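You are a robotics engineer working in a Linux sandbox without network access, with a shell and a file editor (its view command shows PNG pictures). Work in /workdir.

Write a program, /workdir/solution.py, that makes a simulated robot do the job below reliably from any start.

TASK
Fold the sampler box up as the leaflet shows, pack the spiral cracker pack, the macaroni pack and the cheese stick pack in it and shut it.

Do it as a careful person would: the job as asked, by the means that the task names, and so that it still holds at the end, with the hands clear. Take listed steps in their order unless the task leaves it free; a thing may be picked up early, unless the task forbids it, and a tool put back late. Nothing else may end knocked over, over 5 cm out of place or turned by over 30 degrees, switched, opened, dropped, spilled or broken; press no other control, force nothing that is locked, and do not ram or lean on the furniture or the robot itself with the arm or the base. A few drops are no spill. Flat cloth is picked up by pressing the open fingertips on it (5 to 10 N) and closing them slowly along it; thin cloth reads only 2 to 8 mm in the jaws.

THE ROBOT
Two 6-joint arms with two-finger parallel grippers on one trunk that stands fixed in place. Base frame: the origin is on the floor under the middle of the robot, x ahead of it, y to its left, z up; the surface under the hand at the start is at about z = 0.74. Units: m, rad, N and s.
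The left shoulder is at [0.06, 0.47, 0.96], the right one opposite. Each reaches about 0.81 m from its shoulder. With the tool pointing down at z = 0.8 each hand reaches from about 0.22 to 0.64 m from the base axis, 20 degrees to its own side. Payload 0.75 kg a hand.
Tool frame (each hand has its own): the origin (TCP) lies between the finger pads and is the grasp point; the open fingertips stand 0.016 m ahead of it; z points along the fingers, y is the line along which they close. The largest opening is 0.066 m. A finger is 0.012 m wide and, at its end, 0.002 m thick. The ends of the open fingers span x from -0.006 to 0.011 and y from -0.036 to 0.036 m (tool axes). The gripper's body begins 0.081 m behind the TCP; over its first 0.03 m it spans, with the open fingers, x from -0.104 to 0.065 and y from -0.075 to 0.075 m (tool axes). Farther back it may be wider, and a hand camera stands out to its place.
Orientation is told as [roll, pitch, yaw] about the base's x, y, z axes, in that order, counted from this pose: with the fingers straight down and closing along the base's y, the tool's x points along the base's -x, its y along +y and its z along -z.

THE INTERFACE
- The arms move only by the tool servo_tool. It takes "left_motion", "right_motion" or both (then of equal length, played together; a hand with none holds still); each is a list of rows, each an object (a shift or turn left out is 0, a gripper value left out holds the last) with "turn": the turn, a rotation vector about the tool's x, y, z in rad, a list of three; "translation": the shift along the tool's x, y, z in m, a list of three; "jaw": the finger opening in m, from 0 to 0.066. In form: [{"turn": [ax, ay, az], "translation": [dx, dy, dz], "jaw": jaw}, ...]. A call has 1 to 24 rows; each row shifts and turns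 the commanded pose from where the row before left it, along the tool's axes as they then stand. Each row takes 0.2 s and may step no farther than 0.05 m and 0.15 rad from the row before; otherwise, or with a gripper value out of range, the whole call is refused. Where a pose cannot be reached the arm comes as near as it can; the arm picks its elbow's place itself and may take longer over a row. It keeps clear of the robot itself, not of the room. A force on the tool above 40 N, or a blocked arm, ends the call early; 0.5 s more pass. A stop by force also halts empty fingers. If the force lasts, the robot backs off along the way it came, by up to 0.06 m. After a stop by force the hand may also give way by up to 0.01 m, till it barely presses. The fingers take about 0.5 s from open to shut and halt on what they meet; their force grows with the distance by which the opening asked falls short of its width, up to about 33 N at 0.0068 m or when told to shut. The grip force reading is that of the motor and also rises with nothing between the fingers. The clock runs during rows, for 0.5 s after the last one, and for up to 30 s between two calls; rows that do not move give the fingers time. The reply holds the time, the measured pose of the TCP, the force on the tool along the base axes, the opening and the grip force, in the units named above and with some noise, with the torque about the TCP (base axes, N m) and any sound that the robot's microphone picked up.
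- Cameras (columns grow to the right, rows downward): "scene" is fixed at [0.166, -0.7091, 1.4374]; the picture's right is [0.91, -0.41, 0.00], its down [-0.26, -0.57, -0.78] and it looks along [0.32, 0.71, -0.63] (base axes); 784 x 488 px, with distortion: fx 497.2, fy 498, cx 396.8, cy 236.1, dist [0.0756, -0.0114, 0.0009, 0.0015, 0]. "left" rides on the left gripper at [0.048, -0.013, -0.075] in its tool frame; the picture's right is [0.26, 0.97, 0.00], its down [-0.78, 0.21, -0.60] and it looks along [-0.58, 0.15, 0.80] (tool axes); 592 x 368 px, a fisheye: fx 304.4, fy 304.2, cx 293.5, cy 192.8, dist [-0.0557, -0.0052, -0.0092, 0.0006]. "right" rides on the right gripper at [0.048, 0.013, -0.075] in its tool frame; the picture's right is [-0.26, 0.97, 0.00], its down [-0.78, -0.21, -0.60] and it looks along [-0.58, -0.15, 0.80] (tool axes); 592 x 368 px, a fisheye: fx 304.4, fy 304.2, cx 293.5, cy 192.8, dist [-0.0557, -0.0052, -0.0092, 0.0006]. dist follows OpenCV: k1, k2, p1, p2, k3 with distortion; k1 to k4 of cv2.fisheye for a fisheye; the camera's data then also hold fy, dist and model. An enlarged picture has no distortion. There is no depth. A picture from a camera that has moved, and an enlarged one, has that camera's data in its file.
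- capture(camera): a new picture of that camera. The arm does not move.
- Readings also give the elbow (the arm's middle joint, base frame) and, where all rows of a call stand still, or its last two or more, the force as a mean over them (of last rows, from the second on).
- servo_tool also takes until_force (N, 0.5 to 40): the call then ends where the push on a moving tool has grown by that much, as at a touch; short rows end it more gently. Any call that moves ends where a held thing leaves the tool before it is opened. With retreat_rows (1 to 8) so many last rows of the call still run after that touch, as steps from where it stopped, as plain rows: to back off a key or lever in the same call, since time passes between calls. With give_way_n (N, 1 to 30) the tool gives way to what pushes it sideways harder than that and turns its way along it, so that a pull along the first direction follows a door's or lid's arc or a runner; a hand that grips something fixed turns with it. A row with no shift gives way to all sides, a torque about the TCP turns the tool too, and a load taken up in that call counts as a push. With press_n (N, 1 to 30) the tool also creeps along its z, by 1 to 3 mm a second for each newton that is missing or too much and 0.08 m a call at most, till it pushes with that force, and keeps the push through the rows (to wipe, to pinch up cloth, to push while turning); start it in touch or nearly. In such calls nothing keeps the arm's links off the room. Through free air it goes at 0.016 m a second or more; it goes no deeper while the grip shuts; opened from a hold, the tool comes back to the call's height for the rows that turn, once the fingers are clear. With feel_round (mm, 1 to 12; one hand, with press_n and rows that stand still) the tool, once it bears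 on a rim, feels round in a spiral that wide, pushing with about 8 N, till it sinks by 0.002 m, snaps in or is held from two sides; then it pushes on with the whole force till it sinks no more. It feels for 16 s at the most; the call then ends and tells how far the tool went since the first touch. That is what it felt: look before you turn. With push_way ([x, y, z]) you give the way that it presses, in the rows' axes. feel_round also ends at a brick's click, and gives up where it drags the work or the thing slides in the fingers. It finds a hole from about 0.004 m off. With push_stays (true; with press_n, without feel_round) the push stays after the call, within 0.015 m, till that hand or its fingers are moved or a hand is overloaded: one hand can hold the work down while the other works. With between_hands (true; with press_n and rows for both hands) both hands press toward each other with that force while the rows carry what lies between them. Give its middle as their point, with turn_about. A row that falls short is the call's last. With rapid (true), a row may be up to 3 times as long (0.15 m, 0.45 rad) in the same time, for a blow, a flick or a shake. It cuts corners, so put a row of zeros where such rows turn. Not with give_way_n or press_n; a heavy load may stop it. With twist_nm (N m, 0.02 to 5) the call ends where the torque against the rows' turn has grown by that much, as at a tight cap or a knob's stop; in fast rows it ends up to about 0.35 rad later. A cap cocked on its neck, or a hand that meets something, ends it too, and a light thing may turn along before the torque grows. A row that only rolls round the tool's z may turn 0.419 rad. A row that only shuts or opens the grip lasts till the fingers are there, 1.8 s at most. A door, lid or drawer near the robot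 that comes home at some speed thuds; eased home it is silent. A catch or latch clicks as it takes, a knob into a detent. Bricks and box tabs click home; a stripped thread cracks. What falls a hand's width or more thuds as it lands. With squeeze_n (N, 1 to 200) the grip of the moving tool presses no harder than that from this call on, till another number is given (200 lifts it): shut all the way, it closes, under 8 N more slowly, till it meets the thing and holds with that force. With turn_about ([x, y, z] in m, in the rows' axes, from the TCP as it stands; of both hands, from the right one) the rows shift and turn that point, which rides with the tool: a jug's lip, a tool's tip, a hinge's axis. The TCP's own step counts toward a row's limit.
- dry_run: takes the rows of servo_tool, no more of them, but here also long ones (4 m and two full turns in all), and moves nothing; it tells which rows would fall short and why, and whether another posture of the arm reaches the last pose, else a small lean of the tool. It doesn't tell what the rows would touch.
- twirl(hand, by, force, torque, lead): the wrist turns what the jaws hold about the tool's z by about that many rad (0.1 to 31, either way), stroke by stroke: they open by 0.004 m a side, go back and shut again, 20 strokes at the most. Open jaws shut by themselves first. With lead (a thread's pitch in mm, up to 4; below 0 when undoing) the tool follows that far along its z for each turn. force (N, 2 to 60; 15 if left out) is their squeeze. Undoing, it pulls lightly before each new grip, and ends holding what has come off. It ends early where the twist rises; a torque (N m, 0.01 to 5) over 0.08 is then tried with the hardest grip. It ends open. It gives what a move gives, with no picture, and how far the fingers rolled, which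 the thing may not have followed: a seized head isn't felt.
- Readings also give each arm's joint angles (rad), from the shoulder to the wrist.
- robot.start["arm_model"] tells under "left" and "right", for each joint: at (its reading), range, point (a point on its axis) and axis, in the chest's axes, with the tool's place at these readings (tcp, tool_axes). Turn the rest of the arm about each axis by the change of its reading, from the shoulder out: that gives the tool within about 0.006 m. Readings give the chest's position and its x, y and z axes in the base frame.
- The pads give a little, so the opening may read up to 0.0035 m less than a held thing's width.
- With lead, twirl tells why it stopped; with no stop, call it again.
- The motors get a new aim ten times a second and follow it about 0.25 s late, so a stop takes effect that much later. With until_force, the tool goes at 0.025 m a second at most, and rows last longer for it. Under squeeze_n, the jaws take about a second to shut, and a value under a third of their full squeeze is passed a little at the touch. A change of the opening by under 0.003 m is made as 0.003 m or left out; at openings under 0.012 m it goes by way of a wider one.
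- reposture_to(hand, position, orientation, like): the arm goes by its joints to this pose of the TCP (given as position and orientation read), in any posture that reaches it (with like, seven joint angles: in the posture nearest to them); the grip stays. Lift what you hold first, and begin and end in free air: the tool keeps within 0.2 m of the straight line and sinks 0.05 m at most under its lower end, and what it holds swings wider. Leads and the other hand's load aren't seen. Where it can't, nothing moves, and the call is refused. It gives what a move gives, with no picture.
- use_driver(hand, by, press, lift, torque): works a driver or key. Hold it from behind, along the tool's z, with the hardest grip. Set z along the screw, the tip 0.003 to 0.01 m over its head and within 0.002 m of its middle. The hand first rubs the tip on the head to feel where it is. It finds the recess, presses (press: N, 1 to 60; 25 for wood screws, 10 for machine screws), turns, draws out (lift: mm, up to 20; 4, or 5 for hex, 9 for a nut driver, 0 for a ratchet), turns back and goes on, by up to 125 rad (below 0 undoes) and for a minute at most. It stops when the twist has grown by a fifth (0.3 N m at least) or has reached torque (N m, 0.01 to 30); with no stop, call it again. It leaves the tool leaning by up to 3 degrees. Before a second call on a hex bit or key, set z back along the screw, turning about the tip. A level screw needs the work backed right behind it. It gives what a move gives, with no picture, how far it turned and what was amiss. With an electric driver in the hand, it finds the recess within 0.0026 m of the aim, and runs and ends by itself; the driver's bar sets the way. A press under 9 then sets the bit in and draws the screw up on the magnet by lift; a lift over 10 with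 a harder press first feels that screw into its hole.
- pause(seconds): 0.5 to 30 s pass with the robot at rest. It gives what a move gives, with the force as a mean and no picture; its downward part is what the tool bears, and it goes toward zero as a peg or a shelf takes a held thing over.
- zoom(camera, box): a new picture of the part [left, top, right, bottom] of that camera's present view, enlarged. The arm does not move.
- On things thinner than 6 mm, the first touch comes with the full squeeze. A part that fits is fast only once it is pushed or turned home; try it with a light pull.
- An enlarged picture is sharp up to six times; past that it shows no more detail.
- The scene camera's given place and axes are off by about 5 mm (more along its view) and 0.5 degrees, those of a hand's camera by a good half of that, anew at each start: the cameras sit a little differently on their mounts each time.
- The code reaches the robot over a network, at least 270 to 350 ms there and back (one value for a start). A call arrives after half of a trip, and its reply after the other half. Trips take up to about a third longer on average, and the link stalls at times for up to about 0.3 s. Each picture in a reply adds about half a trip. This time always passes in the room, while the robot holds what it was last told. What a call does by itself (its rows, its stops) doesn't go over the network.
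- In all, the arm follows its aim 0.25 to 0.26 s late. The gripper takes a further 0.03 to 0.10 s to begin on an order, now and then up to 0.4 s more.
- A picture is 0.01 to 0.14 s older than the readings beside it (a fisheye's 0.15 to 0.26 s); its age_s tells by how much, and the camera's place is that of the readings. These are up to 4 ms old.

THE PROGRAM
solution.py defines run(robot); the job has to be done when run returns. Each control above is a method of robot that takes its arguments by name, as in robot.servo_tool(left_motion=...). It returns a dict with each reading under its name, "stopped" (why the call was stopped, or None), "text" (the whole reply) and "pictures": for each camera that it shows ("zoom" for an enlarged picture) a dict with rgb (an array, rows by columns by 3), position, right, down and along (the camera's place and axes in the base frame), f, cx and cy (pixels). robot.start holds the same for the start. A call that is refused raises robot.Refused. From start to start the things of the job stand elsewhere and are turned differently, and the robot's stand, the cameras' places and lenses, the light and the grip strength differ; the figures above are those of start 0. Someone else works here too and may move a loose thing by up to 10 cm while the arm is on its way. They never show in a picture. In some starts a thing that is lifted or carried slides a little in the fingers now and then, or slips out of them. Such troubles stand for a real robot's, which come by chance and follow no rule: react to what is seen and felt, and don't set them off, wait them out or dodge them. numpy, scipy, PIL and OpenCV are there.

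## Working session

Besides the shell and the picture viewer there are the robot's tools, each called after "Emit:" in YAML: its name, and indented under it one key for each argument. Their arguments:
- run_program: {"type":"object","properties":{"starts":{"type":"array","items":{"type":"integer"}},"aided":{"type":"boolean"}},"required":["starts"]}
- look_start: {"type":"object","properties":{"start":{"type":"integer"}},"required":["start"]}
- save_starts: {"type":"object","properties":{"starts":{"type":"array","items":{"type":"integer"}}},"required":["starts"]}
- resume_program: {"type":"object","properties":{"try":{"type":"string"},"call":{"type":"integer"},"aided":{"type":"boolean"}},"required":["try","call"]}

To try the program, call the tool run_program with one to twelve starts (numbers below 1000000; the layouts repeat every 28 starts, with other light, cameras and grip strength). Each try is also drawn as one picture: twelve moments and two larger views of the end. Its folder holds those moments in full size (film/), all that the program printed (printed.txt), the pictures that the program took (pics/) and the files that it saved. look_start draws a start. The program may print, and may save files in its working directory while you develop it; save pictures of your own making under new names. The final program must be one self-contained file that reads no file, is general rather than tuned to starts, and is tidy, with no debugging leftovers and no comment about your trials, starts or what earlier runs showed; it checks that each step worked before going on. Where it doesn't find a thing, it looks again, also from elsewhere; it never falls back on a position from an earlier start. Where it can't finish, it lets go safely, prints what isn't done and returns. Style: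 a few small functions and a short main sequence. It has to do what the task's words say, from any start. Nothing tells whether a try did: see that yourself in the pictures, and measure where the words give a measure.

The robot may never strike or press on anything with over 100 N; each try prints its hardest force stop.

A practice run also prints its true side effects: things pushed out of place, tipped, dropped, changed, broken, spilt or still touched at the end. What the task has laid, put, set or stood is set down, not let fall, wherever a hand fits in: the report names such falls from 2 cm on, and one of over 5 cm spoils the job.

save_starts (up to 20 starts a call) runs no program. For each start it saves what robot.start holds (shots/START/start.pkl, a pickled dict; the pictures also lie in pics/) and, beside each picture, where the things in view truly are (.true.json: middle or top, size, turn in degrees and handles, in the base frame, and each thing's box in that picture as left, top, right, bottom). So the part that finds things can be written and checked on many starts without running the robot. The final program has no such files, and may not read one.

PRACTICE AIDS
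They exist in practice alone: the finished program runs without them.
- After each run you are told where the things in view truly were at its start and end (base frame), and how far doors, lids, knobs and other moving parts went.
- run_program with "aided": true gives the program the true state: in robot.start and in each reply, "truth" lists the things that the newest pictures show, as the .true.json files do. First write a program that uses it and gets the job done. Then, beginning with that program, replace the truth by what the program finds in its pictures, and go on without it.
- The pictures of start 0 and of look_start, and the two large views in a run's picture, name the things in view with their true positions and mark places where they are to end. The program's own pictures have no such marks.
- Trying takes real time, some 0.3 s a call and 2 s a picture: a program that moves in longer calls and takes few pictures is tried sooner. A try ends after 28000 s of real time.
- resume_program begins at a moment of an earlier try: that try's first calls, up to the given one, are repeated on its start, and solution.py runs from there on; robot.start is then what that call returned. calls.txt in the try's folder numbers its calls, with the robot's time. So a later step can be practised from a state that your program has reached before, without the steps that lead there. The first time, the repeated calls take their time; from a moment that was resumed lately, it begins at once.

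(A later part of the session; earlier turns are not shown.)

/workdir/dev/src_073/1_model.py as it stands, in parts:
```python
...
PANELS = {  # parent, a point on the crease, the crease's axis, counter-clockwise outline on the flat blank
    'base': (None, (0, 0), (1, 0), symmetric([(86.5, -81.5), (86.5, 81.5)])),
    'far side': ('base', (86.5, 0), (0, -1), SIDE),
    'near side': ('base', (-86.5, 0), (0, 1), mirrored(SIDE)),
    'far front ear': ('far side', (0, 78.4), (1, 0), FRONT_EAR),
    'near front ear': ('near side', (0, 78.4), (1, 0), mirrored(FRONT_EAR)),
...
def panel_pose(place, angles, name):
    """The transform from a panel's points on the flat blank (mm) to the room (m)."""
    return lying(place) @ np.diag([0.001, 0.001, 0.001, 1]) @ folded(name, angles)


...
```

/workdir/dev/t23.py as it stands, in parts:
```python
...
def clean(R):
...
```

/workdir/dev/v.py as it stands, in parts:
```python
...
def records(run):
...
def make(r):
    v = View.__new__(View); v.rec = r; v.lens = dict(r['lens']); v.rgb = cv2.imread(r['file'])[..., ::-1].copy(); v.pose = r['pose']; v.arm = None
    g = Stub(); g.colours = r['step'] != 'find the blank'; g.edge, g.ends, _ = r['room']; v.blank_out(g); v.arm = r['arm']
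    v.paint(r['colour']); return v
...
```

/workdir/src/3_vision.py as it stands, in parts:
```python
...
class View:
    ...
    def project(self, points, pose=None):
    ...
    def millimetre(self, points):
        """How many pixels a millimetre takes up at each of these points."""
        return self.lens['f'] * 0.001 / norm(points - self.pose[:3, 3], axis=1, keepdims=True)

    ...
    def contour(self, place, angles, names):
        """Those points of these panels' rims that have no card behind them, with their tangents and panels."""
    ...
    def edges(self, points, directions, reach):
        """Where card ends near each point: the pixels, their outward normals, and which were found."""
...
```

```bash
cd /workdir && cat src/5_steps.py
```

```text
# ---------------------------------------------------------------------------------------------- the packs

def choose_grip(arm, source, goals, sideways):
    """The most upright grip on a pack that is in easy reach where it lies and at a goal, and that goal."""
    leans = grid(sideways, (0, 10, -10, 20, -20, 30, -30)).reshape(-1, 2)
    for u, v in sorted(leans, key=lambda angles: 3 * abs(angles[0]) + abs(angles[1])):
        for y in (U, -U):
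            grip = rigid(Z * (12 + 0.3 * abs(u)) / 1000, axes(lean(u, v), y))
            fits = lambda T: all(arm.at_ease(moved(T @ grip, z), 0.02) is not None for z in (0, 70))
            if fits(source):
                for goal in (goal @ rigid(np.zeros(3), spin(turn)) for goal in goals for turn in (0, 180)):
                    if fits(goal):
                        return grip, goal
    return None


def pick_up(rig, name, goals, sideways):
    """Grip a pack.  Returns the arm and its poses at the pack and at one of the goals, or None if out of reach."""
    for _ in range(4):
        source = rig.packs[name]
        arm = rig.left if source[1, 3] > 0 else rig.right
        lift(arm)
        park(arm.other)
        choice = choose_grip(arm, source, goals, sideways)
        if choice is None:
            return None
        grip, goal = choice
        arm.travel(moved(source @ grip, 70), 50 if norm(gap(source, rig.box)[:2]) < 0.085 else 66)
        seen = fit_pack(rig, View(rig, arm), name)
        if seen is None:
            find_pack(rig, name)
            continue
        rig.packs[name] = label = seen
        seen = seen @ rigid(np.zeros(3), spin(180 * (seen[:3, 0] @ source[:3, 0] < 0)))
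        if norm(gap(seen, source) * (1, 1, 1, 0.1, 0.1, 0.1)) < 0.025:
            arm.go([moved(seen @ grip, 28)])
            arm.settle()
            fit_pack(rig, View(rig, arm), name, label)
            arm.go([seen @ grip])
            close_on(arm, [(seen @ grip, 0)] * 6, 15, name, (25, 42))
            fit_pack(rig, View(rig, arm), name, label)
            return arm, seen @ grip, goal @ grip
    raise Trouble(f'the {name} keeps moving')


def set_down(arm, T):
    """Lower the held pack to T and open the fingers a little."""
    arm.go([moved(T, 15), T, T])
    arm.go([(T, arm.width + 5)] * 3)
    arm.load = None


def carry(arm, name, source, goal, into_box=False):
    """Take the held pack from source to goal and set it down; if that fails, put it back.  Returns where it went."""
    rig, box, pack = arm.rig, arm.rig.box, arm.rig.packs.pop(name)
    arm.load = apply(inv(source) @ pack, PACK_POINTS)
    try:
        arm.go([moved(source, 75)])
        require(arm.width > 25, f'the {name} slipped out of the fingers')
        arm.travel(moved(goal, 80))
        if into_box:
            locate(arm)
            goal = rig.box @ inv(box) @ goal
        arm.go([moved(goal, 55)])
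        arm.settle()
        require(arm.width > 25, f'the {name} slipped out of the fingers')
        set_down(arm, moved(goal, 1))
        pack = goal @ inv(source) @ pack
    except Trouble:
        if arm.width > 25:
            lift(arm)
            arm.travel(moved(source, 75))
            set_down(arm, moved(source, 1))
        raise
    finally:
        rig.packs[name], arm.load = pack, None
    return goal


def work_area(rig, goal):
    """Points of the table that the box sweeps on its way to goal, and that the hands need around it there."""
    places = [*np.linspace(rig.place, goal, 8), *(goal + grid((-0.03, 0.03), (-0.02, 0.02), [0]).reshape(-1, 3))]
    return np.vstack([box_points(place, rig.angles) for place in places])[:, :2]


def set_aside(rig, name, area):
    """Move a pack to the nearest free spot that is in easy reach."""
    here = rig.packs[name]
    side = np.sign(here[1, 3])
    spots = grid(rig.edge + np.arange(0.075, 0.37, 0.015), side * np.arange(0.2, 0.62, 0.015), [TABLE]).reshape(-1, 3)
    others = [apply(T, PACK_POINTS)[:, :2] for pack, T in rig.packs.items() if pack != name]
    free = ((cdist(spots[:, :2], area).min(1) > 0.09) & (cdist(spots[:, :2], np.vstack(others)).min(1) > 0.09) &
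            (rig.ends[0] + 0.075 < spots[:, 1]) & (spots[:, 1] < rig.ends[1] - 0.075) & (rig.room(spots) > 0.11) &
            (norm(spots[:, :2] - (0.06, 0.47 * side), axis=1) < 0.53) & (spots[:, 0] > 0.3))
    spots = sorted(spots[free], key=lambda spot: norm(spot - here[:3, 3]))[:12:2]
    held = pick_up(rig, name, [rigid(spot, here[:3, :3]) for spot in spots], (0, 8, -8, 16, -16, 24, -24))
    require(held, f'there is no way to move the {name}')
    arm, source, goal = held
    carry(arm, name, source, goal)
    arm.go([(moved(goal, 3), 60), moved(goal, 85)])
    find_pack(rig, name)


def clear_way(rig, goal):
    """Move the packs that lie in the box's way to goal."""
    area = work_area(rig, goal)
    for _ in range(7):
        gaps = {name: cdist(apply(T, PACK_POINTS)[:, :2], area).min() for name, T in rig.packs.items()}
        in_the_way = [name for name in sorted(gaps, key=gaps.get) if gaps[name] < 0.022 and name not in rig.packed]
        if not in_the_way:
            return
        set_aside(rig, in_the_way[0], area)
    raise Trouble('the packs stay in the way')


def push_outward(arm, T, out):
    """Tip the open hand inward and slide the pack that it stands over toward the side wall."""
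    box = arm.rig.box
    upright = axes(lean(0, 18 * arm.side), U * np.sign(T[:3, 1] @ box[:3, 0]))

    def pose(u, z, tilt, jaw):
        R = rotation(np.cross(upright[:, 2], out) * radians(tilt))
        return box @ rigid((out * u + vec(0, PACK_V, z) + R @ out * jaw / 2) / 1000, R @ upright), jaw

    arm.go([pose(14, 20, 12, 44), pose(14, 21, 25, 46), pose(30, 21, 25, 46), pose(30, 21, 25, 46),
            pose(24, 30, 25, 46), pose(20, 85, 15, 46)], 12)


def is_packed(rig, name):
    u, v, z = apply(inv(rig.box) @ rig.packs[name], PACK_POINTS).T * 1000
    return np.abs(u).max() < 84 and -80 < v.min() and v.max() < 66


def put_in(rig, name, slot):
    """Put a pack in the box: at its far side (slot 1), its near side (-1) or between them (0)."""
    bring_box(rig, inset=0.05, slack=2 if rig.packed else 1.3)
    find_pack(rig, name)
    if not is_packed(rig, name):
        goals = [rig.box @ rigid(vec(36 * slot, PACK_V, 3 if slot else 7) / 1000)]
        held = pick_up(rig, name, goals, [0])
        if held is None:
            set_aside(rig, name, work_area(rig, rig.place))
            held = pick_up(rig, name, goals, [0])
        require(held, f'the {name} is out of reach')
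        arm, source, goal = held
        T = carry(arm, name, source, goal, into_box=True)
        if slot:
            push_outward(arm, T, slot * U)
        else:
            arm.go([moved(T, 25), moved(T, 80)], 12)
        inspect(arm)
        find_pack(rig, name)
    require(is_packed(rig, name), f'the {name} does not lie in the box')
    rig.packed.add(name)


# ---------------------------------------------------------------------------------------------- the box

def find_packs(rig):
    for name in LABELS:
        if name not in rig.packs:
            find_pack(rig, name)


def fold_side(rig, end):
    name, out = f'{end} side', OUTWARD[end]
    make_room(rig, end, 0)
    hold(rig.right, -50, 20, 38)
    crease = Crease(rig.left, name, (86.5 * out, 45), out * U, 51.5, -U, 8.5)
    crease.stand_up()
    ears = {f'{end} front ear': -42, f'{end} back ear': -42}
    rig.expect({name: 94, **ears})
    rig.left.go([crease.pushing(t, 4) for t in np.linspace(105, 156, 6)])
    for force in (13, 16, 19, 22):
        rig.left.go([crease.pushing(156, force)] * 5)
        if crease.felt_angle() > 154:
            break
    rig.pause(6)
    crease.ease_back(156)
    check(rig.left, name, 94, (-10 * out, 50, 230), (50 * out, 10, 0))
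    rig.expect(ears, 1)


def fold_ear(rig, end, wall):
    """Take an ear in the jaws and turn it about its crease."""
    name, out, way = f'{end} {wall} ear', OUTWARD[end], 1 if wall == 'front' else -1
    arm = rig.left if wall == 'front' else rig.right
    bring_box(rig, *((0.372, 0.393) if end == 'far' else (0.378, 0.41)), toward=0.5 * way)
    hold(arm.other, -150 * way, 15)

    def at(angle, z=0):
        point = panel_point(name, {f'{end} side': 91, name: angle}, 118 * out, 120 * way, 1.5)
        return rig.pose(point + z * Z, lean(-6 * (end == 'far'), 7 * way), spin(angle * out * way) @ U * out * way)

    start = np.clip(rig.angles[name], -12, 90)
    arm.travel(at(start, 50), 62 if start < 45 else 30)
    locate(arm)
    arm.go([at(start)])
    rig.expect({name: 93})
    rig.expect({f'{end} side': 92.5}, 1)
    close_on(arm, [(at(start), 0)] * 4, 20, name)
    arm.go([at(angle) for angle in np.linspace(start, 159, int(160 - start) // 6 + 1)])
    rig.pause(6)
    require(arm.width > 1, f'the {name} slipped out of the fingers')
    arm.go([at(angle) for angle in np.linspace(159, 96, 11)] + [(at(96), 20)] * 3 + [at(96, 45)])
    check(arm, name, 93, (-80 * out, 20 * way, 190), (50 * out, 60 * way, 20))


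def inner_point(front, bend, inset, z):
    """A point of the inner wall, with the front wall at one angle and the two creases above it bent by another."""
    top = max(bend / 7, bend - 120)
    return panel_point('inner wall', {'front wall': front, 'wall top': top, 'inner wall': bend - top},
                       0, 188.4 - inset, z)


def raise_front(rig):
    """Stand the inner wall up and raise the front wall by it."""
    arm = rig.left
    bring_box(rig, inset=0.065, toward=0.4)
    hold(rig.right, -112, 25)
    crease = Crease(arm, 'inner wall', (0, 132.5), V, 55.9, V)
    crease.stand_up((32, 37), 4.5)
    crease.take_as_handle(lambda jaw: rig.pose(inner_point(0, 90, 16, 0), -Z, V, jaw), 20)
    at = lambda front, bend: rig.pose(inner_point(front, bend, 16, 1.5), lean(0, 90 - front - bend), V)
    rig.expect({'front wall': 50, 'inner wall': 30})
    arm.go([at(front, 90 - 0.75 * front) for front in np.linspace(0, 92, 13)])
    rig.pause(6)
    arm.go([at(front, 48.6 - 0.3 * front) for front in np.linspace(92, 54, 5)] + [(at(54, 32), 20)] * 3 +
           [moved(at(54, 32), 35)])
    check(arm, 'front wall', 52, (-150, 130, 170), (0, 80, 20))


def press_tabs_home(rig):
    """Press on the crest of the double wall while the hand that grips it works it down, till its tabs are home."""
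    left, right = rig.arms
    rig.expect({'front wall': 90.5, 'wall top': 60, 'inner wall': 119}, 1.5)
    on_crest, clicks = lambda: rig.pose((-55, 74, 57), lean(-22, -25), spin(315) @ V), rig.clicks
    lift(right)
    right.travel(moved(on_crest(), 70), 0)
    locate(right)
    crest, grip = on_crest(), left.tip()
    press(right, crest, 16)
    left.go([(grip, 0)] * 5, squeeze_n=5)
    bear(right, crest, 31)
    for _ in range(6):
        clicked = rig.clicks > clicks
        for squeeze, pull in ((3, 0), (10, 12), (200, 17)):
            left.go([(grip, 0, pull)] * 6, squeeze_n=squeeze)
        left.go([(left.tip(), 15)] * 2 + [(grip, 15)] * 2)
        if clicked:
            break
    right.go([right.tip(), crest @ rigid(-0.09 * Z)])
    require(rig.clicks > clicks, 'the tabs do not click home')


def roll_inner_wall(rig):
    """Roll the inner wall over the ears, squeeze the double wall and lock it with its tabs."""
    arm = rig.left
    bring_box(rig, inset=0.065, toward=0.4, slack=1.3)
    hold(rig.right, -112, 25)

    def inside(front, bend, slant, outside=None, inset=18, off=0):
        point = inner_point(front, bend, inset, -1.5 - off) + 45 * U
        jaw = (outside - point[1]) / np.cos(radians(slant)) if outside else 56
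        return rig.pose(point, lean(0, slant), V, -jaw), jaw

    def outside(front, off=0):
        return rig.pose(panel_point('front wall', {'front wall': front}, 45, 124, -off), lean(0, 45), V, 66), 66

    if rig.angles['wall top'] + rig.angles['inner wall'] < 65:
        way = [inside(52, 32, 25, off=14), inside(52, 32, 25), inside(70, 48, 25), inside(85, 70, 25),
               inside(90, 90, 25, 98), inside(90, 105, 25, 90)]
    else:
        way = [outside(45, 20), outside(55), outside(75), outside(91)]
    arm.travel(moved(way[0][0], 50), way[0][1])
    locate(arm)
    try:
        arm.go(way + [inside(90, 120, 22, 85)], 12)
        wall = rig.pose((45, 83.5, 20), lean(10, 0), V, 10)
        arm.go([inside(90, 135, 18, 84, 16), inside(90, 150, 12, 84, 14), inside(90, 165, 5, 84, 14), (wall, 12)] +
               [(wall, 0)] * 3, 5, squeeze_n=200)
        for _ in range(4):
            arm.go([(arm.tip(), 0, 3)] * 6)
            if arm.width < 10.5:
                break
        require(7 < arm.width < 14, 'the fingers do not hold the double wall')
        press_tabs_home(rig)
    except Trouble:
        rig.expect({'front wall': 50, 'inner wall': 70})
        rig.expect({'wall top': 38}, 5)
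        arm.go([(arm.tip(), jaw) for jaw in (20, 35, 50, 66, 66)] + [moved(arm.tip(), 70, 15 * V)])
        raise
    park(rig.right)
    arm.go([(arm.tip(), jaw) for jaw in (20, 40, 40)] + [moved(arm.tip(), 70)], squeeze_n=200)
    rig.expect({'wall top': 90, 'inner wall': 90}, 1.5)
    rig.expect({'front wall': 89.5})


def lock_front(rig):
    """Lock the double front wall.  It stays upright only when its tabs are home."""
    if rig.angles['front wall'] < 80:
        roll_inner_wall(rig)
    check(rig.left, 'front wall', 90, (0, 20, 230), (0, 30, 0), 12)
    rig.expect(dict.fromkeys(('front wall', 'wall top', 'inner wall', 'far front ear', 'near front ear'), 90), 0)
    rig.expect(dict.fromkeys(('far side', 'near side'), 91.5), 0)


def fold_back_and_flap(rig):
    """Raise the back wall by the flap, then lay the lid back, which folds the flap in."""
    arm = rig.right
    bring_box(rig, toward=-0.5)
    hold(rig.left, -10, 20, 66)
    crease = Crease(arm, 'flap', (0, -285.6), -V, 42.9, V)
    crease.stand_up()
    point = lambda back, flap, z: panel_point('flap', {'back wall': back, 'flap': flap}, 0, -312.5, z)
    crease.take_as_handle(lambda jaw: rig.pose(point(0, 90, 0), -Z, V, -jaw), 15)

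    def at(back, flap):
        along, up = polar(back) * back / 30
        return rig.pose(point(back, flap, 1.5) + (0, -along, up), lean(0, back + flap - 90), V)

    rig.expect({'back wall': 4, 'flap': 56})
    arm.go([at(back, 90 - back) for back in np.linspace(0, 90, 18)])
    require(arm.width > 1, 'the flap slipped out of the fingers')
    arm.go([at(back, 100 - back / 0.9) for back in np.linspace(90, 0, 18)])
    rig.pause(6)
    arm.go([at(0, flap) for flap in (90, 80, 70)] + [(at(0, 70), 30)] * 3 + [moved(at(0, 70), 60, -15 * V)])
    check(arm, 'flap', 56, (-60, -290, 220), (0, -220, 0))


def fold_wing(rig, end):
    name, out = f'{end} wing', OUTWARD[end]
    make_room(rig, end, 0.8)
    hold(rig.left, -126, 25)
    crease = Crease(rig.right, name, (82 * out, -232), out * U, 43.3, U, 5.7)
    crease.stand_up((24, 27))
    rig.expect({name: 96})
    rig.expect({'back wall': 1}, 3)
    rig.right.go([crease.pushing(t, np.interp(t, (105, 175), (3, 9))) for t in (*np.linspace(105, 175, 7), 175)])
    rig.pause(1.1)
    crease.ease_back(170)
    check(rig.right, name, 96, (-10 * out, -240, 230), (40 * out, -190, 0))


def steady_box(rig):
    """Press on the front wall, so that the box does not tip while its lid comes up."""
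    hold(rig.left, 77, 35, z=55, force=16)


def raise_lid(rig):
    """Swing the lid up by its near wing, so that it stays high enough for a finger to get behind it."""
    arm = rig.right
    bring_box(rig, slack=2.5)
    steady_box(rig)

    def at(back, z=0):
        wing = folded('near wing', {'back wall': back, 'near wing': np.interp(back, (0, 30), (95, 101))})
        normal, fingers = wing[:3, 2], lean(0, 0.56 * back - 25)
        return rig.pose(apply(wing, vec(-112, -205, 1.5)) + z * Z, unit(fingers - normal * (fingers @ normal)), normal)

    start = np.clip(rig.angles['back wall'] - 2, 2, 20)
    arm.travel(at(start, 50), 36)
    locate(arm)
    arm.go([at(start)])
    rig.expect({'back wall': 20})
    close_on(arm, [(at(start), 0)] * 4, 8, 'near wing')
    arm.go([at(back) for back in np.linspace(start, 72, 13)])
    arm.settle(2)
    rig.pause(5)
    arm.go([at(back) for back in np.linspace(72, 36, 6)] + [(at(36), 24)] * 3 + [moved(at(36), 50, 30 * V)])
    arm.go([moved(arm.tip(), 40)])
    inspect(arm, (-130, -220, 300), (0, -130, 40))
    require(rig.angles['back wall'] > 8, 'the lid falls flat again')


def behind_lid(rig, back, lid, off=0):
    """The pose of the shut fingers on the outside of the lid, near its free edge."""
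    reach, slant = (np.interp(back + lid, (6, 30), ends) for ends in ((267, 252), (45, 55)))
    point = panel_point('lid', {'back wall': back, 'lid': lid}, 0, -reach, -3 - off)
    return rig.pose(point, lean(0, 0.17 * lid - slant), U)


def tuck_flap(rig):
    """Push the lid over with one hand while the other sweeps its flap in behind the front wall."""
    left, right = rig.arms
    steady_box(rig)

    def sweeping(v, z, slant, newtons=0):
        return rig.pose((0, v, z), lean(0, slant), -U), None, rig.box[:3, 1] * -newtons

    back, lid = max(6, rig.angles['back wall'] - 14), np.clip(rig.angles['lid'] - 5, 0, 45)
    start = behind_lid(rig, back, lid)
    clear = moved(start, 15, -60 * V)
    right.travel(moved(clear, 90), 0)
    rig.expect({'back wall': 89, 'lid': 92, 'flap': 88})
    right.go([clear, moved(start, 0, -35 * V), start])
    right.go([behind_lid(rig, angle, lid) for angle in np.linspace(back, 90, 12)] +
             [behind_lid(rig, 90, angle) for angle in np.linspace(lid, 50, 8)])
    left.holds = None
    left.go([left.tip(), sweeping(80, 62, 35), sweeping(108, 64, 18)])
    right.go([behind_lid(rig, 90, angle) for angle in np.linspace(50, 72, 5)])
    require(gap(right.tip(), behind_lid(rig, 90, 72))[2] < 0.025, 'the wings do not go into the box')
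    left.settle()
    right.settle()
    for ways in (np.linspace((100, 65, 18, 71), (66, 65, 18, 63), 8)[[*range(8), 7, 7]],
                 np.linspace((66, 65, 18, 65), (68, 60, 26, 74), 6), np.linspace((68, 60, 26, 76), (74, 60, 32, 82), 4)):
        rig.play({left: left.plan([sweeping(v, z, slant, 2.5) for v, z, slant, _ in ways]),
                  right: right.plan([behind_lid(rig, 90, angle) for *_, angle in ways])})
    caught = lambda: gap(right.tip(), behind_lid(rig, 90, 82))[2] > 0.009
    for v in (64, 59, 54):
        if caught():  # the flap stands on the wall's crest
            left.go([sweeping(v, 60, 32, 2.5)] * 3 + [sweeping(74, 60, 32)] * 3, 5)
    require(not caught(), 'the flap does not go in')
    left.go([sweeping(85, 62, 32), sweeping(115, 100, 32)])


def shut_lid(rig):
    arm, slope = rig.right, lambda: 180 - rig.angles['back wall'] - rig.angles['lid']
    if slope() > 12:
        tuck_flap(rig)
    else:
        arm.travel(behind_lid(rig, 90, 70), 0)
    down = behind_lid(rig, 90, 90, -0.5)
    arm.go([behind_lid(rig, 90, 85), down, down])
    require(gap(arm.tip(), down)[2] < 0.012, 'the lid does not go down')
    arm.settle()
    rig.pause(6)
    park(arm)
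    rig.expect({'back wall': 89, 'lid': 92})
    inspect(rig.left, (-130, 30, 190), (0, 10, 30))
    require(slope() < 4, f'the lid stands open by {slope():.0f} degrees')


def withdraw(rig):
    """Let go of whatever the hands hold and take them clear."""
    for arm in sorted(rig.arms, key=lambda arm: arm.holds is not None):
        here = arm.tip()
        if here[2, 3] < 0.96:
            arm.go([here] + [(here, min(66, arm.width + 20) if arm.holds is None else None)] * 4)
            arm.go([here @ rigid(-0.04 * Z)])
        park(arm)


def persist(rig, step, *arguments):
    """Try a step till it has worked, letting go and looking afresh after each failure."""
    for attempt in range(6):
        try:
            if attempt:
                withdraw(rig)
            if attempt and step is not survey:
                inspect(rig.left)
            return step(rig, *arguments)
        except Trouble:
            if attempt == 5:
                raise


STEPS = [
    ('find the blank', survey),
    ('find the packs', find_packs),
    *[(f'fold the {end} side up', fold_side, end) for end in OUTWARD],
    *[(f'fold the {end} {wall} ear in', fold_ear, end, wall) for wall in ('front', 'back') for end in OUTWARD],
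    ('raise the front wall', raise_front),
    ('roll the inner wall over', lock_front),
    ('fold the back wall and the flap', fold_back_and_flap),
    *[(f'fold the {end} wing in', fold_wing, end) for end in OUTWARD],
    *[(f'put the {name} in', put_in, name, slot) for name, slot in zip(LABELS, (1, -1, 0))],
    ('raise the lid', raise_lid),
    ('shut the lid', shut_lid),
]


def run(robot):
    rig, to_do = Rig(robot), list(STEPS)
    try:
        while to_do:
            persist(rig, *to_do[0][1:])
            del to_do[0]
        print('The box is folded, packed and shut.')
    except (Trouble, robot.Refused) as trouble:
        print(f'Stopped: {trouble}. Not done:', '; '.join(what for what, *_ in to_do))
    with suppress(Trouble, robot.Refused):
        withdraw(rig)
```

```bash
cd /workdir && cat dev/v.py dev/t25.py dev/t23.py dev/hooks.py; ls dev pics | head -120; ls runs | tail -12
```

```text
"""offline views: load(run) -> list of View objects with .rec"""
import glob, pickle, os, numpy as np, cv2
src = ''.join(open(f).read() for f in sorted(glob.glob('/workdir/src/[0-9]_*.py')))
exec(compile(src, 'src', 'exec'), globals())
np.set_printoptions(precision=2, suppress=True, linewidth=200)
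SHORT = {'far side':'F','near side':'N','far front ear':'Ff','near front ear':'Nf','far back ear':'Fb','near back ear':'Nb','front wall':'front','wall top':'top','inner wall':'inner','back wall':'back','lid':'lid','far wing':'Fw','near wing':'Nw','flap':'flap'}
class Stub: pass
def records(run):
    d = sorted(glob.glob(f'/workdir/runs/{run}*'))[0]; R = pickle.load(open(d + '/views.pkl', 'rb'))
    fs = sorted((f for f in glob.glob(d + '/pics/*.png')), key=lambda f: int(os.path.basename(f).split('_')[0]))
    first = int(os.path.basename(fs[0]).split('_')[0]); fs = [f for f in fs if int(os.path.basename(f).split('_')[0]) != first or not os.path.basename(f).startswith('000')]
    fs = fs[len(fs) - len(R):]
    for i, (r, f) in enumerate(zip(R, fs)):
        assert (r['arm'] or 'scene') in f, (run, i, f)
        r['file'], r['run'], r['i'] = f, os.path.basename(d), i
    known = {}
    for r in R:
        now = {n: r['truth'][n]['now'] for n in SHORT if n in r['truth']}
        r['t_now'] = now; r['t_angles'] = {**r['angles'], **now}
    return R
def make(r):
    v = View.__new__(View); v.rec = r; v.lens = dict(r['lens']); v.rgb = cv2.imread(r['file'])[..., ::-1].copy(); v.pose = r['pose']; v.arm = None
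    g = Stub(); g.colours = r['step'] != 'find the blank'; g.edge, g.ends, _ = r['room']; v.blank_out(g); v.arm = r['arm']
    v.paint(r['colour']); return v
def rig_for(r):
    g = Stub(); g.place = r['place'].copy(); g.angles = dict(r['angles']); g.doubts = dict(r.get('doubts', {})); g.packs = dict(r['packs']); g.edge, g.ends, g.leaflet = r['room']; return g
def t_pack(r, name):
    t = r['truth'].get(name)
    return None if t is None or r['gauge'] is None else r['gauge'] @ lying((*t['centre'][:2], radians(t['yaw'])), t['foot_top_z'][0] - TABLE)
def draw(v, place=None, angles=None, colour=(0, 0, 255), im=None, k=1):
    im = cv2.resize(v.rgb, None, fx=k, fy=k, interpolation=cv2.INTER_CUBIC) if im is None else im
    if place is not None:
        for name in PANELS:
            p = (v.project(apply(panel_pose(place, angles, name), RIMS[name][0] + 1.5 * Z)) + 0.5) * k - 0.5
            cv2.polylines(im, [np.round(p * 16).astype(np.int32)], True, colour, 1, cv2.LINE_AA, 4)
    return im
def sheet(ims, cols=3, labels=None, path='/workdir/pics/m.png', w=None):
    h0, w0 = ims[0].shape[:2]; w = w or w0; h = h0 * w // w0; out = np.zeros((h * -(-len(ims) // cols), w * cols, 3), np.uint8)
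    for i, im in enumerate(ims):
        im = cv2.resize(im, (w, h), interpolation=cv2.INTER_AREA)
        if labels: cv2.putText(im, str(labels[i]), (4, 14), 0, 0.45, (255, 255, 0), 1, cv2.LINE_AA)
        out[i // cols * h:(i // cols + 1) * h, i % cols * w:(i % cols + 1) * w] = im
    cv2.imwrite(path, out[..., ::-1])
import sys; sys.path.insert(0,'/workdir/dev')
from v import *
for a in sys.argv[1:]:
    run,n=a.split(':'); R=records(run); r=min(R,key=lambda r:abs(r['n']-int(n))); v=make(r); g=rig_for(r)
    loose=[k for k in CREASES if g.doubts[k]>4]
    d=fit_box(g,[v],[g.place],0.01 if 'look' in r['who'] else 0.0025)
    print(a,d and round(d*1000,1),[(x[0],round(float(x[1]),2)) for x in DEBUG],np.round((g.place-r['t_place'])*(1000,1000,57),1),{SHORT[k]:(round(g.angles[k]),round(r['t_angles'][k])) for k in loose})
# fit_box benchmark on recorded views; mode: local | far
import sys; sys.path.insert(0,'/workdir/dev')
from v import *
import time
def clean(R):
    last={}; keep=[]
    for r in R:
        last.update(r['t_now']); r['t_all']={**r['angles'],**last,**r['t_now']}
        if r['t_place'] is None or not r['arm'] or not ('inspect' in r['who'] or 'locate' in r['who']): continue
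        if norm(r['t_place'][:2]-r['place'][:2])>0.15: break
        ang=dict(r['angles'])
        if sum(d>=39 for d in r['doubts'].values())>6: break
        keep.append(r)
    return keep
def err(r,v,place):
    f=v.pose[:3,3]+v.pose[:3,2]*(v.pose[2,3]-TABLE)/max(.5,-v.pose[2,2]); tp=r['t_place']
    return np.r_[(apply(lying(place)@inv(lying(tp)),f)-f)[:2]*1000,np.degrees(place[2]-tp[2])]
if __name__=='__main__':
  mode=sys.argv[1]; rng=np.random.default_rng(0); out=[]
  for run in sys.argv[2:]:
    for r in clean(records(run)):
        v=make(r); g=rig_for(r); ins='inspect' in r['who']; t0=time.time()
        if mode=='far':
            if not ins: continue
            g.place=g.place+np.r_[polar(rng.uniform(0,360))*rng.uniform(.01,.1),rng.normal()*.12]
        elif mode=='off':
            g.place=g.place+np.r_[polar(rng.uniform(0,360))*rng.uniform(.008,.03),rng.normal()*.06]
        guesses=[g.place]
        if ins and mode!='off':
            p=rough_place([v],g.place,g.angles,0.13,np.arange(-30,31,5)); p=rough_place([v],p,g.angles,0.04,np.arange(-6,7,2)); guesses.append(p)
        d=fit_box(g,[v],guesses,0.01 if ins else 0.0025)
        best=max(DEBUG,key=lambda f:f[0]*(0.15-f[1]))
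        e=err(r,v,best[2]); off={SHORT[n]:(round(best[3][n]),round(r['t_now'][n])) for n in r['t_now'] if abs(best[3][n]-r['t_now'][n])>6 and best[4][3+CREASES.index(n)]<4}
        big=np.abs(e*(1,1,2)).max()
        out.append((d is not None,big,best[1],best[0],time.time()-t0))
        if (d is None and (mode!='off' or big<3.5)) or d is not None and (big>3.5 or off or best[1]>0.08) and mode!='off' or mode=='off' and d is not None and big>5: print(run[4:],r['i'],r['who'][:28],'FAIL' if d is None else f'{d*1000:.1f}',f'm{best[0]} w{best[1]:.2f}',np.round(e,1),off)
  o=np.array(out); print('n',len(o),'accepted',o[:,0].sum(),'good',(o[:,1]<3.5).sum(),'wrong pct of good',np.percentile(o[o[:,1]<3.5,2],[50,90,99,100]),'time',o[:,4].mean())


# ================================================================ DEV HOOKS (not part of the final program)
import sys as _sys, pickle as _pickle, time as _time, os as _os
np.set_printoptions(precision=3, suppress=True, linewidth=200)
D = dict(n=0, truth={}, seen={}, gauge=None, time=0, views=[], t0=_time.time(), step='')
def log(*a, f='log.txt'):
    with open(f, 'a') as o: print(*a, file=o)
    if f == 'log.txt': log(*a, f='moves.txt')
def _name(n):
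    return n.replace('sampler box ', '').replace('left ', 'far ').replace('right ', 'near ').replace('lid wing', 'wing').replace('lid flap', 'flap')
SHORT = {'far side':'F','near side':'N','far front ear':'Ff','near front ear':'Nf','far back ear':'Fb','near back ear':'Nb','front wall':'front','wall top':'top','inner wall':'inner','back wall':'back','lid':'lid','far wing':'Fw','near wing':'Nw','flap':'flap'}
class Proxy:
    def __init__(s, robot): s.robot, s.start, s.Refused = robot, robot.start, robot.Refused; s.note(robot.start)
    def note(s, r):
        D['time'] = r.get('time_s', D['time']); D['now'] = set(); D['text'] = r.get('text', '')
        for t in r.get('truth') or []:
            n = _name(t['name']); o = D['truth'].get(n)
            if o and 'centre' in o and 'centre' in t and n not in SHORT and norm(vec(*o['centre']) - t['centre']) > 0.015 and not any(k in caller(4) for k in ('carry', 'drag', 'push_outward')): log('  MOVED', D['n'], n, caller(3), np.round(o['centre'], 3), np.round(t['centre'], 3), round(t['yaw'] - o['yaw']), 'seen at', D['seen'][n])
        for t in r.get('truth') or []: n = _name(t['name']); D['truth'][n] = t; D['seen'][n] = D['n']; D['now'].add(n)
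    def __getattr__(s, k):
        def call(**kw):
            r = getattr(s.robot, k)(**kw); D['n'] += 1; s.note(r)
            if r.get('stopped') or 'short' in r.get('text', ''):
                log('  STOP', D['n'], caller(2), (r['stopped'] or r['text'][max(0, r['text'].find('out of reach')):])[:150], f='moves.txt'); log(D['n'], r['text'], kw, f='stops.txt')
            return r
        return call
def t_angles(): return {n: D['truth'][n]['now'] for n in SHORT if n in D['now']}
def t_place(raw=False):
    t = {n: D['truth'][n] for n in D['now']}
    if 'sampler box' not in t: return None
    b = t['sampler box']; c = vec(*b['centre'][:2]); y = radians((b['yaw'] + 360) % 360 - 180); ys = []
    for k in ('lid', 'front wall', 'inner wall', 'back wall', 'flap', 'wall top'):
        if k in t: d = vec(*t[k]['centre'][:2]) - c; d *= np.sign(d @ vec(-np.sin(y), np.cos(y))); ys.append((np.arctan2(-d[0], d[1]), d @ d))
    ys.append((y, 0.06 ** 2)); y = np.average([a for a, _ in ys], weights=[w for _, w in ys])
    if raw or D['gauge'] is None: return vec(*c, y)
    T = D['gauge'] @ lying((*c, y)); return vec(*T[:2, 3], np.arctan2(T[1, 0], T[0, 0]))
def t_pack(name):
    if name not in D['now']: return None
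    t = D['truth'][name]; return D['gauge'] @ lying((*t['centre'][:2], radians(t['yaw'])), t['foot_top_z'][0] - TABLE)
def s_angles(a): return ' '.join(f'{SHORT[n]}={a[n]:.0f}' for n in SHORT if n in a and abs(a[n]) >= 1)
def s_place(p): return '-' if p is None else f'({p[0]*1000:.0f},{p[1]*1000:.0f},{np.degrees(p[2]):.1f})'
def caller(n=2, skip=('note', 'call', 'go', 'play', 'persist', 'run', '_play', '_play2', '_fit_box', '_fit_pack', '_init', '__init__', '<dictcomp>', '<listcomp>', 'require', 'plan')):
    f = _sys._getframe(1); names = []
    while f and len(names) < n:
        if f.f_code.co_name not in skip: names.append(f.f_code.co_name + (':%d' % f.f_lineno if not names else ''))
        f = f.f_back
    return '<'.join(names)
def s_arm(arm):
    if arm.rig.place is None: return ''
    B = inv(arm.rig.box); p = (B @ arm.tip())[:3, 3] * 1000; e = p - (B @ arm.tip(arm.aim))[:3, 3] * 1000
    return f"{arm.name[0]}[{p[0]:.0f} {p[1]:.0f} {p[2]:.0f}] e[{e[0]:.0f} {e[1]:.0f} {e[2]:.0f}] F[{' '.join('%.0f' % f for f in B[:3, :3] @ arm.force)}] w{arm.width:.1f} g{arm.grip:.0f}"
play_, fit_box_, fit_pack_, init_, pause_ = Rig.play, fit_box, fit_pack, View.__init__, Rig.pause
def _play(rig, plans, **kw):
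    try: play_(rig, plans, **kw)
    finally:
        heard = D['text'].split('heard')[1][:30].replace('\n', ' ') if 'heard' in D['text'] else ''
        log(D['n'], caller(), *map(s_arm, plans), '|', s_angles(t_angles()), s_place(t_place()), heard, f='moves.txt')
        if 'left the tool' in D['text'] or 'thud' in heard: log('  !', D['n'], caller(), D['text'][:120].replace('\n', ' '), heard)
def _init(view, rig, arm=None):
    init_(view, rig, arm); view.n = D['n']
    D['views'].append(dict(n=D['n'], step=D['step'], who=caller(3), arm=arm and arm.name, lens={k: v for k, v in view.lens.items() if k != 'rgb'}, q=arm and view.q, mount=arm and view.mount, pose=view.pose, colour=view.colour,
        place=rig.place, angles=dict(rig.angles), doubts=dict(rig.doubts), packs=dict(rig.packs), truth={n: D['truth'][n] for n in D['now']}, t_place=t_place(), gauge=D['gauge'],
        qs=[a.q for a in rig.arms], widths=[a.width for a in rig.arms], room=(rig.edge, rig.ends, rig.leaflet)))
def _fit_box(rig, views, guesses, spread):
    before, loose = rig.place, [n for n in CREASES if rig.doubts[n] > 4]; expected = dict(rig.angles); doubt = fit_box_(rig, views, guesses, spread); tp, ta = t_place(), t_angles(); ok = doubt is not None
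    v = views[-1]; f = v.pose[:3, 3] + v.pose[:3, 2] * (v.pose[2, 3] - TABLE) / max(0.5, -v.pose[2, 2])
    err = None if tp is None else np.r_[(apply(rig.box @ inv(lying(tp)), f) - f)[:2] * 1000, np.degrees(rig.place[2] - tp[2])]
    off = [n for n in ta if abs(rig.angles[n] - ta[n]) > 8 and rig.doubts[n] <= 4]
    text = ' '.join(f"{SHORT[n]}={rig.angles[n]:.0f}{'?' if rig.doubts[n] > 4 else ''}/{'%.0f' % ta[n] if n in ta else '-'}" for n in SHORT if n in loose or n in off)
    big = err is not None and np.abs(err * (1, 1, 2)).max() > 3.5
    log('  fit', D['n'], caller(2), f'{doubt * 1000:.1f}' if ok else 'FAIL', ' '.join(f'm{d[0]} w{d[1]:.2f}' for d in DEBUG), 'err', None if err is None else np.round(err, 1), text, f='log.txt' if not ok or big or off and spread > 0.005 else 'moves.txt')
    if CONF.get('aid_box'):
        if tp is not None and (not ok or big): rig.place = tp
        for n in ta:
            if n in off or not ok and n in loose: rig.angles[n] = ta[n]
        return doubt if ok else 0.001
    return doubt
def _fit_pack(rig, view, name, near=None):
    got, true = fit_pack_(rig, view, name, near), t_pack(name)
    if near is not None: log('  near', D['n'], name[:6], f'{DEBUG[0]:.2f}', np.round(gap(DEBUG[1], near) * (1000, 1000, 0, 0, 0, 57), 1)[[0, 1, 5]], f='moves.txt')
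    if true is not None and got is not None:
        e = gap(got, true); log('  pack', D['n'], name[:6], caller(1), 'err', np.round(e[:3] * 1000, 1), round((np.degrees(e[5]) + 90) % 180 - 90, 1), f'{DEBUG[0]:.2f}', f='log.txt' if norm(e[:2]) > 0.008 else 'moves.txt')
    if true is not None and rig.place is not None and norm(true[:2, 3] - rig.place[:2]) < 0.12:
        T = inv(rig.box) @ true; log('  in box', name[:6], np.round(T[:3, 3] * 1000), round(np.degrees(np.arctan2(T[1, 0], T[0, 0]))), 'tilt', D['truth'][name].get('tilt'), 'seen' if got is not None else 'UNSEEN', f='moves.txt')
    return true if CONF.get('aid_pack') else got
Rig.play, fit_box, fit_pack, View.__init__ = _play, _fit_box, _fit_pack, _init
def _save(rig, number):
    state = dict(rig={k: v for k, v in rig.__dict__.items() if k not in ('robot', 'left', 'right', 'arms')}, arms=[{k: v for k, v in a.__dict__.items() if k != 'rig'} for a in rig.arms],
                 D={k: D[k] for k in ('n', 'gauge')}, number=number)
    _pickle.dump(state, open(f'step{number:02d}.pkl', 'wb')); _pickle.dump(D['views'], open('views.pkl', 'wb'))
def _load(robot, path):
    qs = np.array([np.array(robot.start[f'{n}_joint angles'])[JOINTS] for n in ('left', 'right')])
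    state = min((_pickle.load(open(p, 'rb')) for p in path.split(':')), key=lambda s: norm(qs - [a['q'] for a in s['arms']])); rig = Rig.__new__(Rig); rig.__dict__.update(state['rig']); rig.robot = robot; rig.arms = []
    for d in state['arms']: a = Arm.__new__(Arm); a.__dict__.update(d); a.rig = rig; rig.arms.append(a)
    rig.__dict__.setdefault('clicks', 0); rig.__dict__.setdefault('packed', set())
    if not hasattr(rig, 'doubts'): rig.angles.pop('base'); rig.doubts = {n: 1.5 * (abs(rig.angles[n]) > 0.5) for n in CREASES}
    for a in rig.arms:
        if a.limits.shape != (2, 6): a.limits = (a.limits + (0.05, -0.05)).T; a.limits[0, 2] = 0.3
    rig.left, rig.right = rig.arms; D.update(state['D']); return rig, state['number']
def _traced(step):
    def traced(rig, *a):
        try: return step(rig, *a)
        except Trouble as e:
            import traceback; tb = traceback.extract_tb(_sys.exc_info()[2])
            log('  TROUBLE', D['n'], e, '<'.join(f'{f.name}:{f.lineno}' for f in tb[::-1] if f.name not in ('require', 'play', '_play', 'go', 'traced'))[:90], '|', s_angles(t_angles()))
            if CONF.get('stop'): raise SystemError
            raise
        finally:
            if step.__name__ == 'survey' and t_place(True) is not None and rig.place is not None:
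                D['gauge'] = None; tp = t_place(True); D['gauge'] = rig.box @ inv(lying(tp))
                log('  gauge', np.round((rig.place - tp) * (1000, 1000, 57.3), 1), 'edge', np.round(rig.edge, 3), np.round(rig.ends, 2), np.round(rig.leaflet, 3))
    return traced
for _k, (_what, _step, *_a) in enumerate(STEPS):
    STEPS[_k] = (_what, _traced(_step), *_a)
survey = STEPS[0][1]
def run(robot):
    robot = Proxy(robot); first = 0
    if CONF.get('resume'): rig, first = _load(robot, CONF['resume'])
    else: rig = Rig(robot)
    try:
        for number, (what, step, *arguments) in list(enumerate(STEPS))[first:CONF.get('until')]:
            _save(rig, number); D['step'] = what
            log(f"{number} {what} @{D['n']} t={D['time']:.0f} real={_time.time() - D['t0']:.0f}", s_angles(t_angles()), s_place(t_place()))
            persist(rig, step, *arguments)
        _save(rig, number + 1)
        if not CONF.get('until'): withdraw(rig); print('done')
        log(f"END @{D['n']} t={D['time']:.0f} real={_time.time() - D['t0']:.0f}", s_angles(t_angles()), s_place(t_place()))
    except (Trouble, robot.Refused, SystemError) as e:
        log('STOPPED', D['n'], e); print('stopped', e)
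    finally: _pickle.dump(D['views'], open('views.pkl', 'wb'))
dev:
L.py
b.sh
col.py
core.py
e1.py
e2.py
e3.py
fa.sh
fake.py
fake2.py
g.sh
hooks.py
l.sh
lib0.py
lib1.py
m.py
m.sh
mk.sh
reach.py
rect.py
smoke.py
src_062
src_064
src_073
steps.py
steps_054.py
sub.py
t1.py
t10.py
t11.py
t12.py
t13.py
t14.py
t15.py
t16.py
t17.py
t18.py
t19.py
t2.py
t20.py
t21.py
t22.py
t23.py
t24.py
t25.py
t26.py
t3.py
t4.py
t5.py
t6.py
t7.py
t8.py
t9.py
v.py

pics:
all_a.png
all_b.png
all_c.png
m.png
t.png
070_start29
071_start29
072_start29
073_start29
074_start30
074_start31
074_start33
074_start34
074_start36
074_start37
074_start38
074_start40
```

```bash
cd /workdir && cat > dev/t27.py <<'E'
# per-panel residuals of found edges against the true outline, for locked-front views
import sys; sys.path.insert(0,'/workdir/dev')
from v import *
from t23 import clean
import collections
acc=collections.defaultdict(list)
for run in sys.argv[1:]:
    for r in clean(records(run)):
        if r['doubts']['front wall']>0 or r['angles']['front wall']<80: continue
        v=make(r); ang=r['t_all']; pl=r['t_place']
        P,d,own=v.contour(pl,ang,PANELS)
        if len(P)<10: continue
        size=v.millimetre(P); px,out,found=v.edges(P,d,round(6*np.median(size))+1)
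        miss=((px-v.project(P))*out/size).sum(1)
        for p,o,m,f,dd in zip(P,own,miss,found,d):
            if f:
                T=panel_pose(pl,ang,o); n=np.round(inv(T)[:3,:3]@dd[3:]/1000).astype(int)
                acc[(o,tuple(n[:2]))].append(m)
for k in sorted(acc):
    a=np.array(acc[k])
    if len(a)>30: print(k,len(a),np.round(np.percentile(a,[10,25,50,75,90]),1))
E
python3 dev/t27.py 074_start33 074_start34 074_start36 074_start38 074_start40
```

```text
(np.str_('back wall'), (np.int64(-1), np.int64(0))) 264 [-1.3 -0.5  0.   0.8  1.4]
(np.str_('back wall'), (np.int64(0), np.int64(-1))) 92 [0.4 0.7 0.9 1.1 2.6]
(np.str_('back wall'), (np.int64(1), np.int64(0))) 249 [-1.1 -0.5  0.3  1.3  3.9]
(np.str_('base'), (np.int64(-1), np.int64(0))) 107 [-0.2  0.1  1.3  1.9  2. ]
(np.str_('base'), (np.int64(0), np.int64(1))) 108 [0.4 1.  1.6 1.9 2.1]
(np.str_('far back ear'), (np.int64(0), np.int64(1))) 50 [-0.9 -0.6  1.   1.5  1.9]
(np.str_('far back ear'), (np.int64(1), np.int64(0))) 53 [-0.6 -0.   0.3  0.6  1. ]
(np.str_('far side'), (np.int64(0), np.int64(-1))) 89 [-0.3  0.5  1.1  1.7  2.4]
(np.str_('far side'), (np.int64(1), np.int64(0))) 1225 [-1.  -0.5  0.2  0.9  1.4]
(np.str_('far wing'), (np.int64(0), np.int64(-1))) 466 [-3.  -1.9 -1.1 -0.3  0.3]
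(np.str_('far wing'), (np.int64(1), np.int64(0))) 1028 [-2.  -1.3 -0.4  0.5  1.1]
(np.str_('far wing'), (np.int64(1), np.int64(1))) 293 [-1.3 -0.8 -0.1  0.7  1.4]
(np.str_('flap'), (np.int64(-1), np.int64(0))) 306 [-2.3 -1.5 -0.5  0.2  0.7]
(np.str_('flap'), (np.int64(0), np.int64(-1))) 1303 [-1.6 -0.8 -0.1  1.   2.9]
(np.str_('flap'), (np.int64(1), np.int64(0))) 484 [-2.  -1.4 -0.5  0.3  0.8]
(np.str_('front wall'), (np.int64(-1), np.int64(0))) 50 [1.1 1.3 1.4 2.2 2.5]
(np.str_('front wall'), (np.int64(0), np.int64(-1))) 108 [-1.  -0.5  0.2  0.4  0.6]
(np.str_('front wall'), (np.int64(0), np.int64(1))) 844 [-0.1  0.5  0.9  1.2  1.7]
(np.str_('lid'), (np.int64(-1), np.int64(0))) 363 [-4.5 -1.9  0.1  1.1  2.1]
(np.str_('lid'), (np.int64(0), np.int64(-1))) 76 [-3.1 -1.2 -0.6  0.7  1.4]
(np.str_('lid'), (np.int64(0), np.int64(1))) 92 [-0.2  0.1  0.3  0.5  1.9]
(np.str_('lid'), (np.int64(1), np.int64(0))) 248 [-0.9  0.1  1.4  2.   2.6]
(np.str_('near back ear'), (np.int64(-1), np.int64(0))) 57 [-0.5  0.   0.4  0.7  1. ]
(np.str_('near back ear'), (np.int64(0), np.int64(1))) 70 [-0.2  0.1  0.4  1.   2.2]
(np.str_('near front ear'), (np.int64(1), np.int64(0))) 41 [1.6 2.2 3.  3.3 3.4]
(np.str_('near side'), (np.int64(-1), np.int64(0))) 654 [-0.4  0.2  0.7  1.4  2.4]
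(np.str_('near side'), (np.int64(0), np.int64(-1))) 77 [-0.1  0.1  0.5  1.   1.9]
(np.str_('near side'), (np.int64(0), np.int64(1))) 43 [1.4 3.  3.4 4.3 4.6]
(np.str_('near side'), (np.int64(1), np.int64(0))) 95 [-1.6 -1.2 -0.2  0.6  0.7]
(np.str_('near wing'), (np.int64(-1), np.int64(0))) 609 [-5.2 -2.6 -1.3  0.4  1.3]
(np.str_('near wing'), (np.int64(-1), np.int64(1))) 208 [-2.1 -0.9  0.1  1.3  2.1]
(np.str_('near wing'), (np.int64(0), np.int64(-1))) 266 [-4.9 -2.3 -1.1  0.1  1. ]
(np.str_('near wing'), (np.int64(0), np.int64(1))) 32 [-1.1 -0.1  0.4  1.1  1.9]
(np.str_('near wing'), (np.int64(1), np.int64(0))) 153 [-5.4 -4.2 -1.3  0.3  0.9]
(np.str_('wall top'), (np.int64(0), np.int64(-1))) 898 [-0.1  0.4  0.7  1.2  2. ]
```

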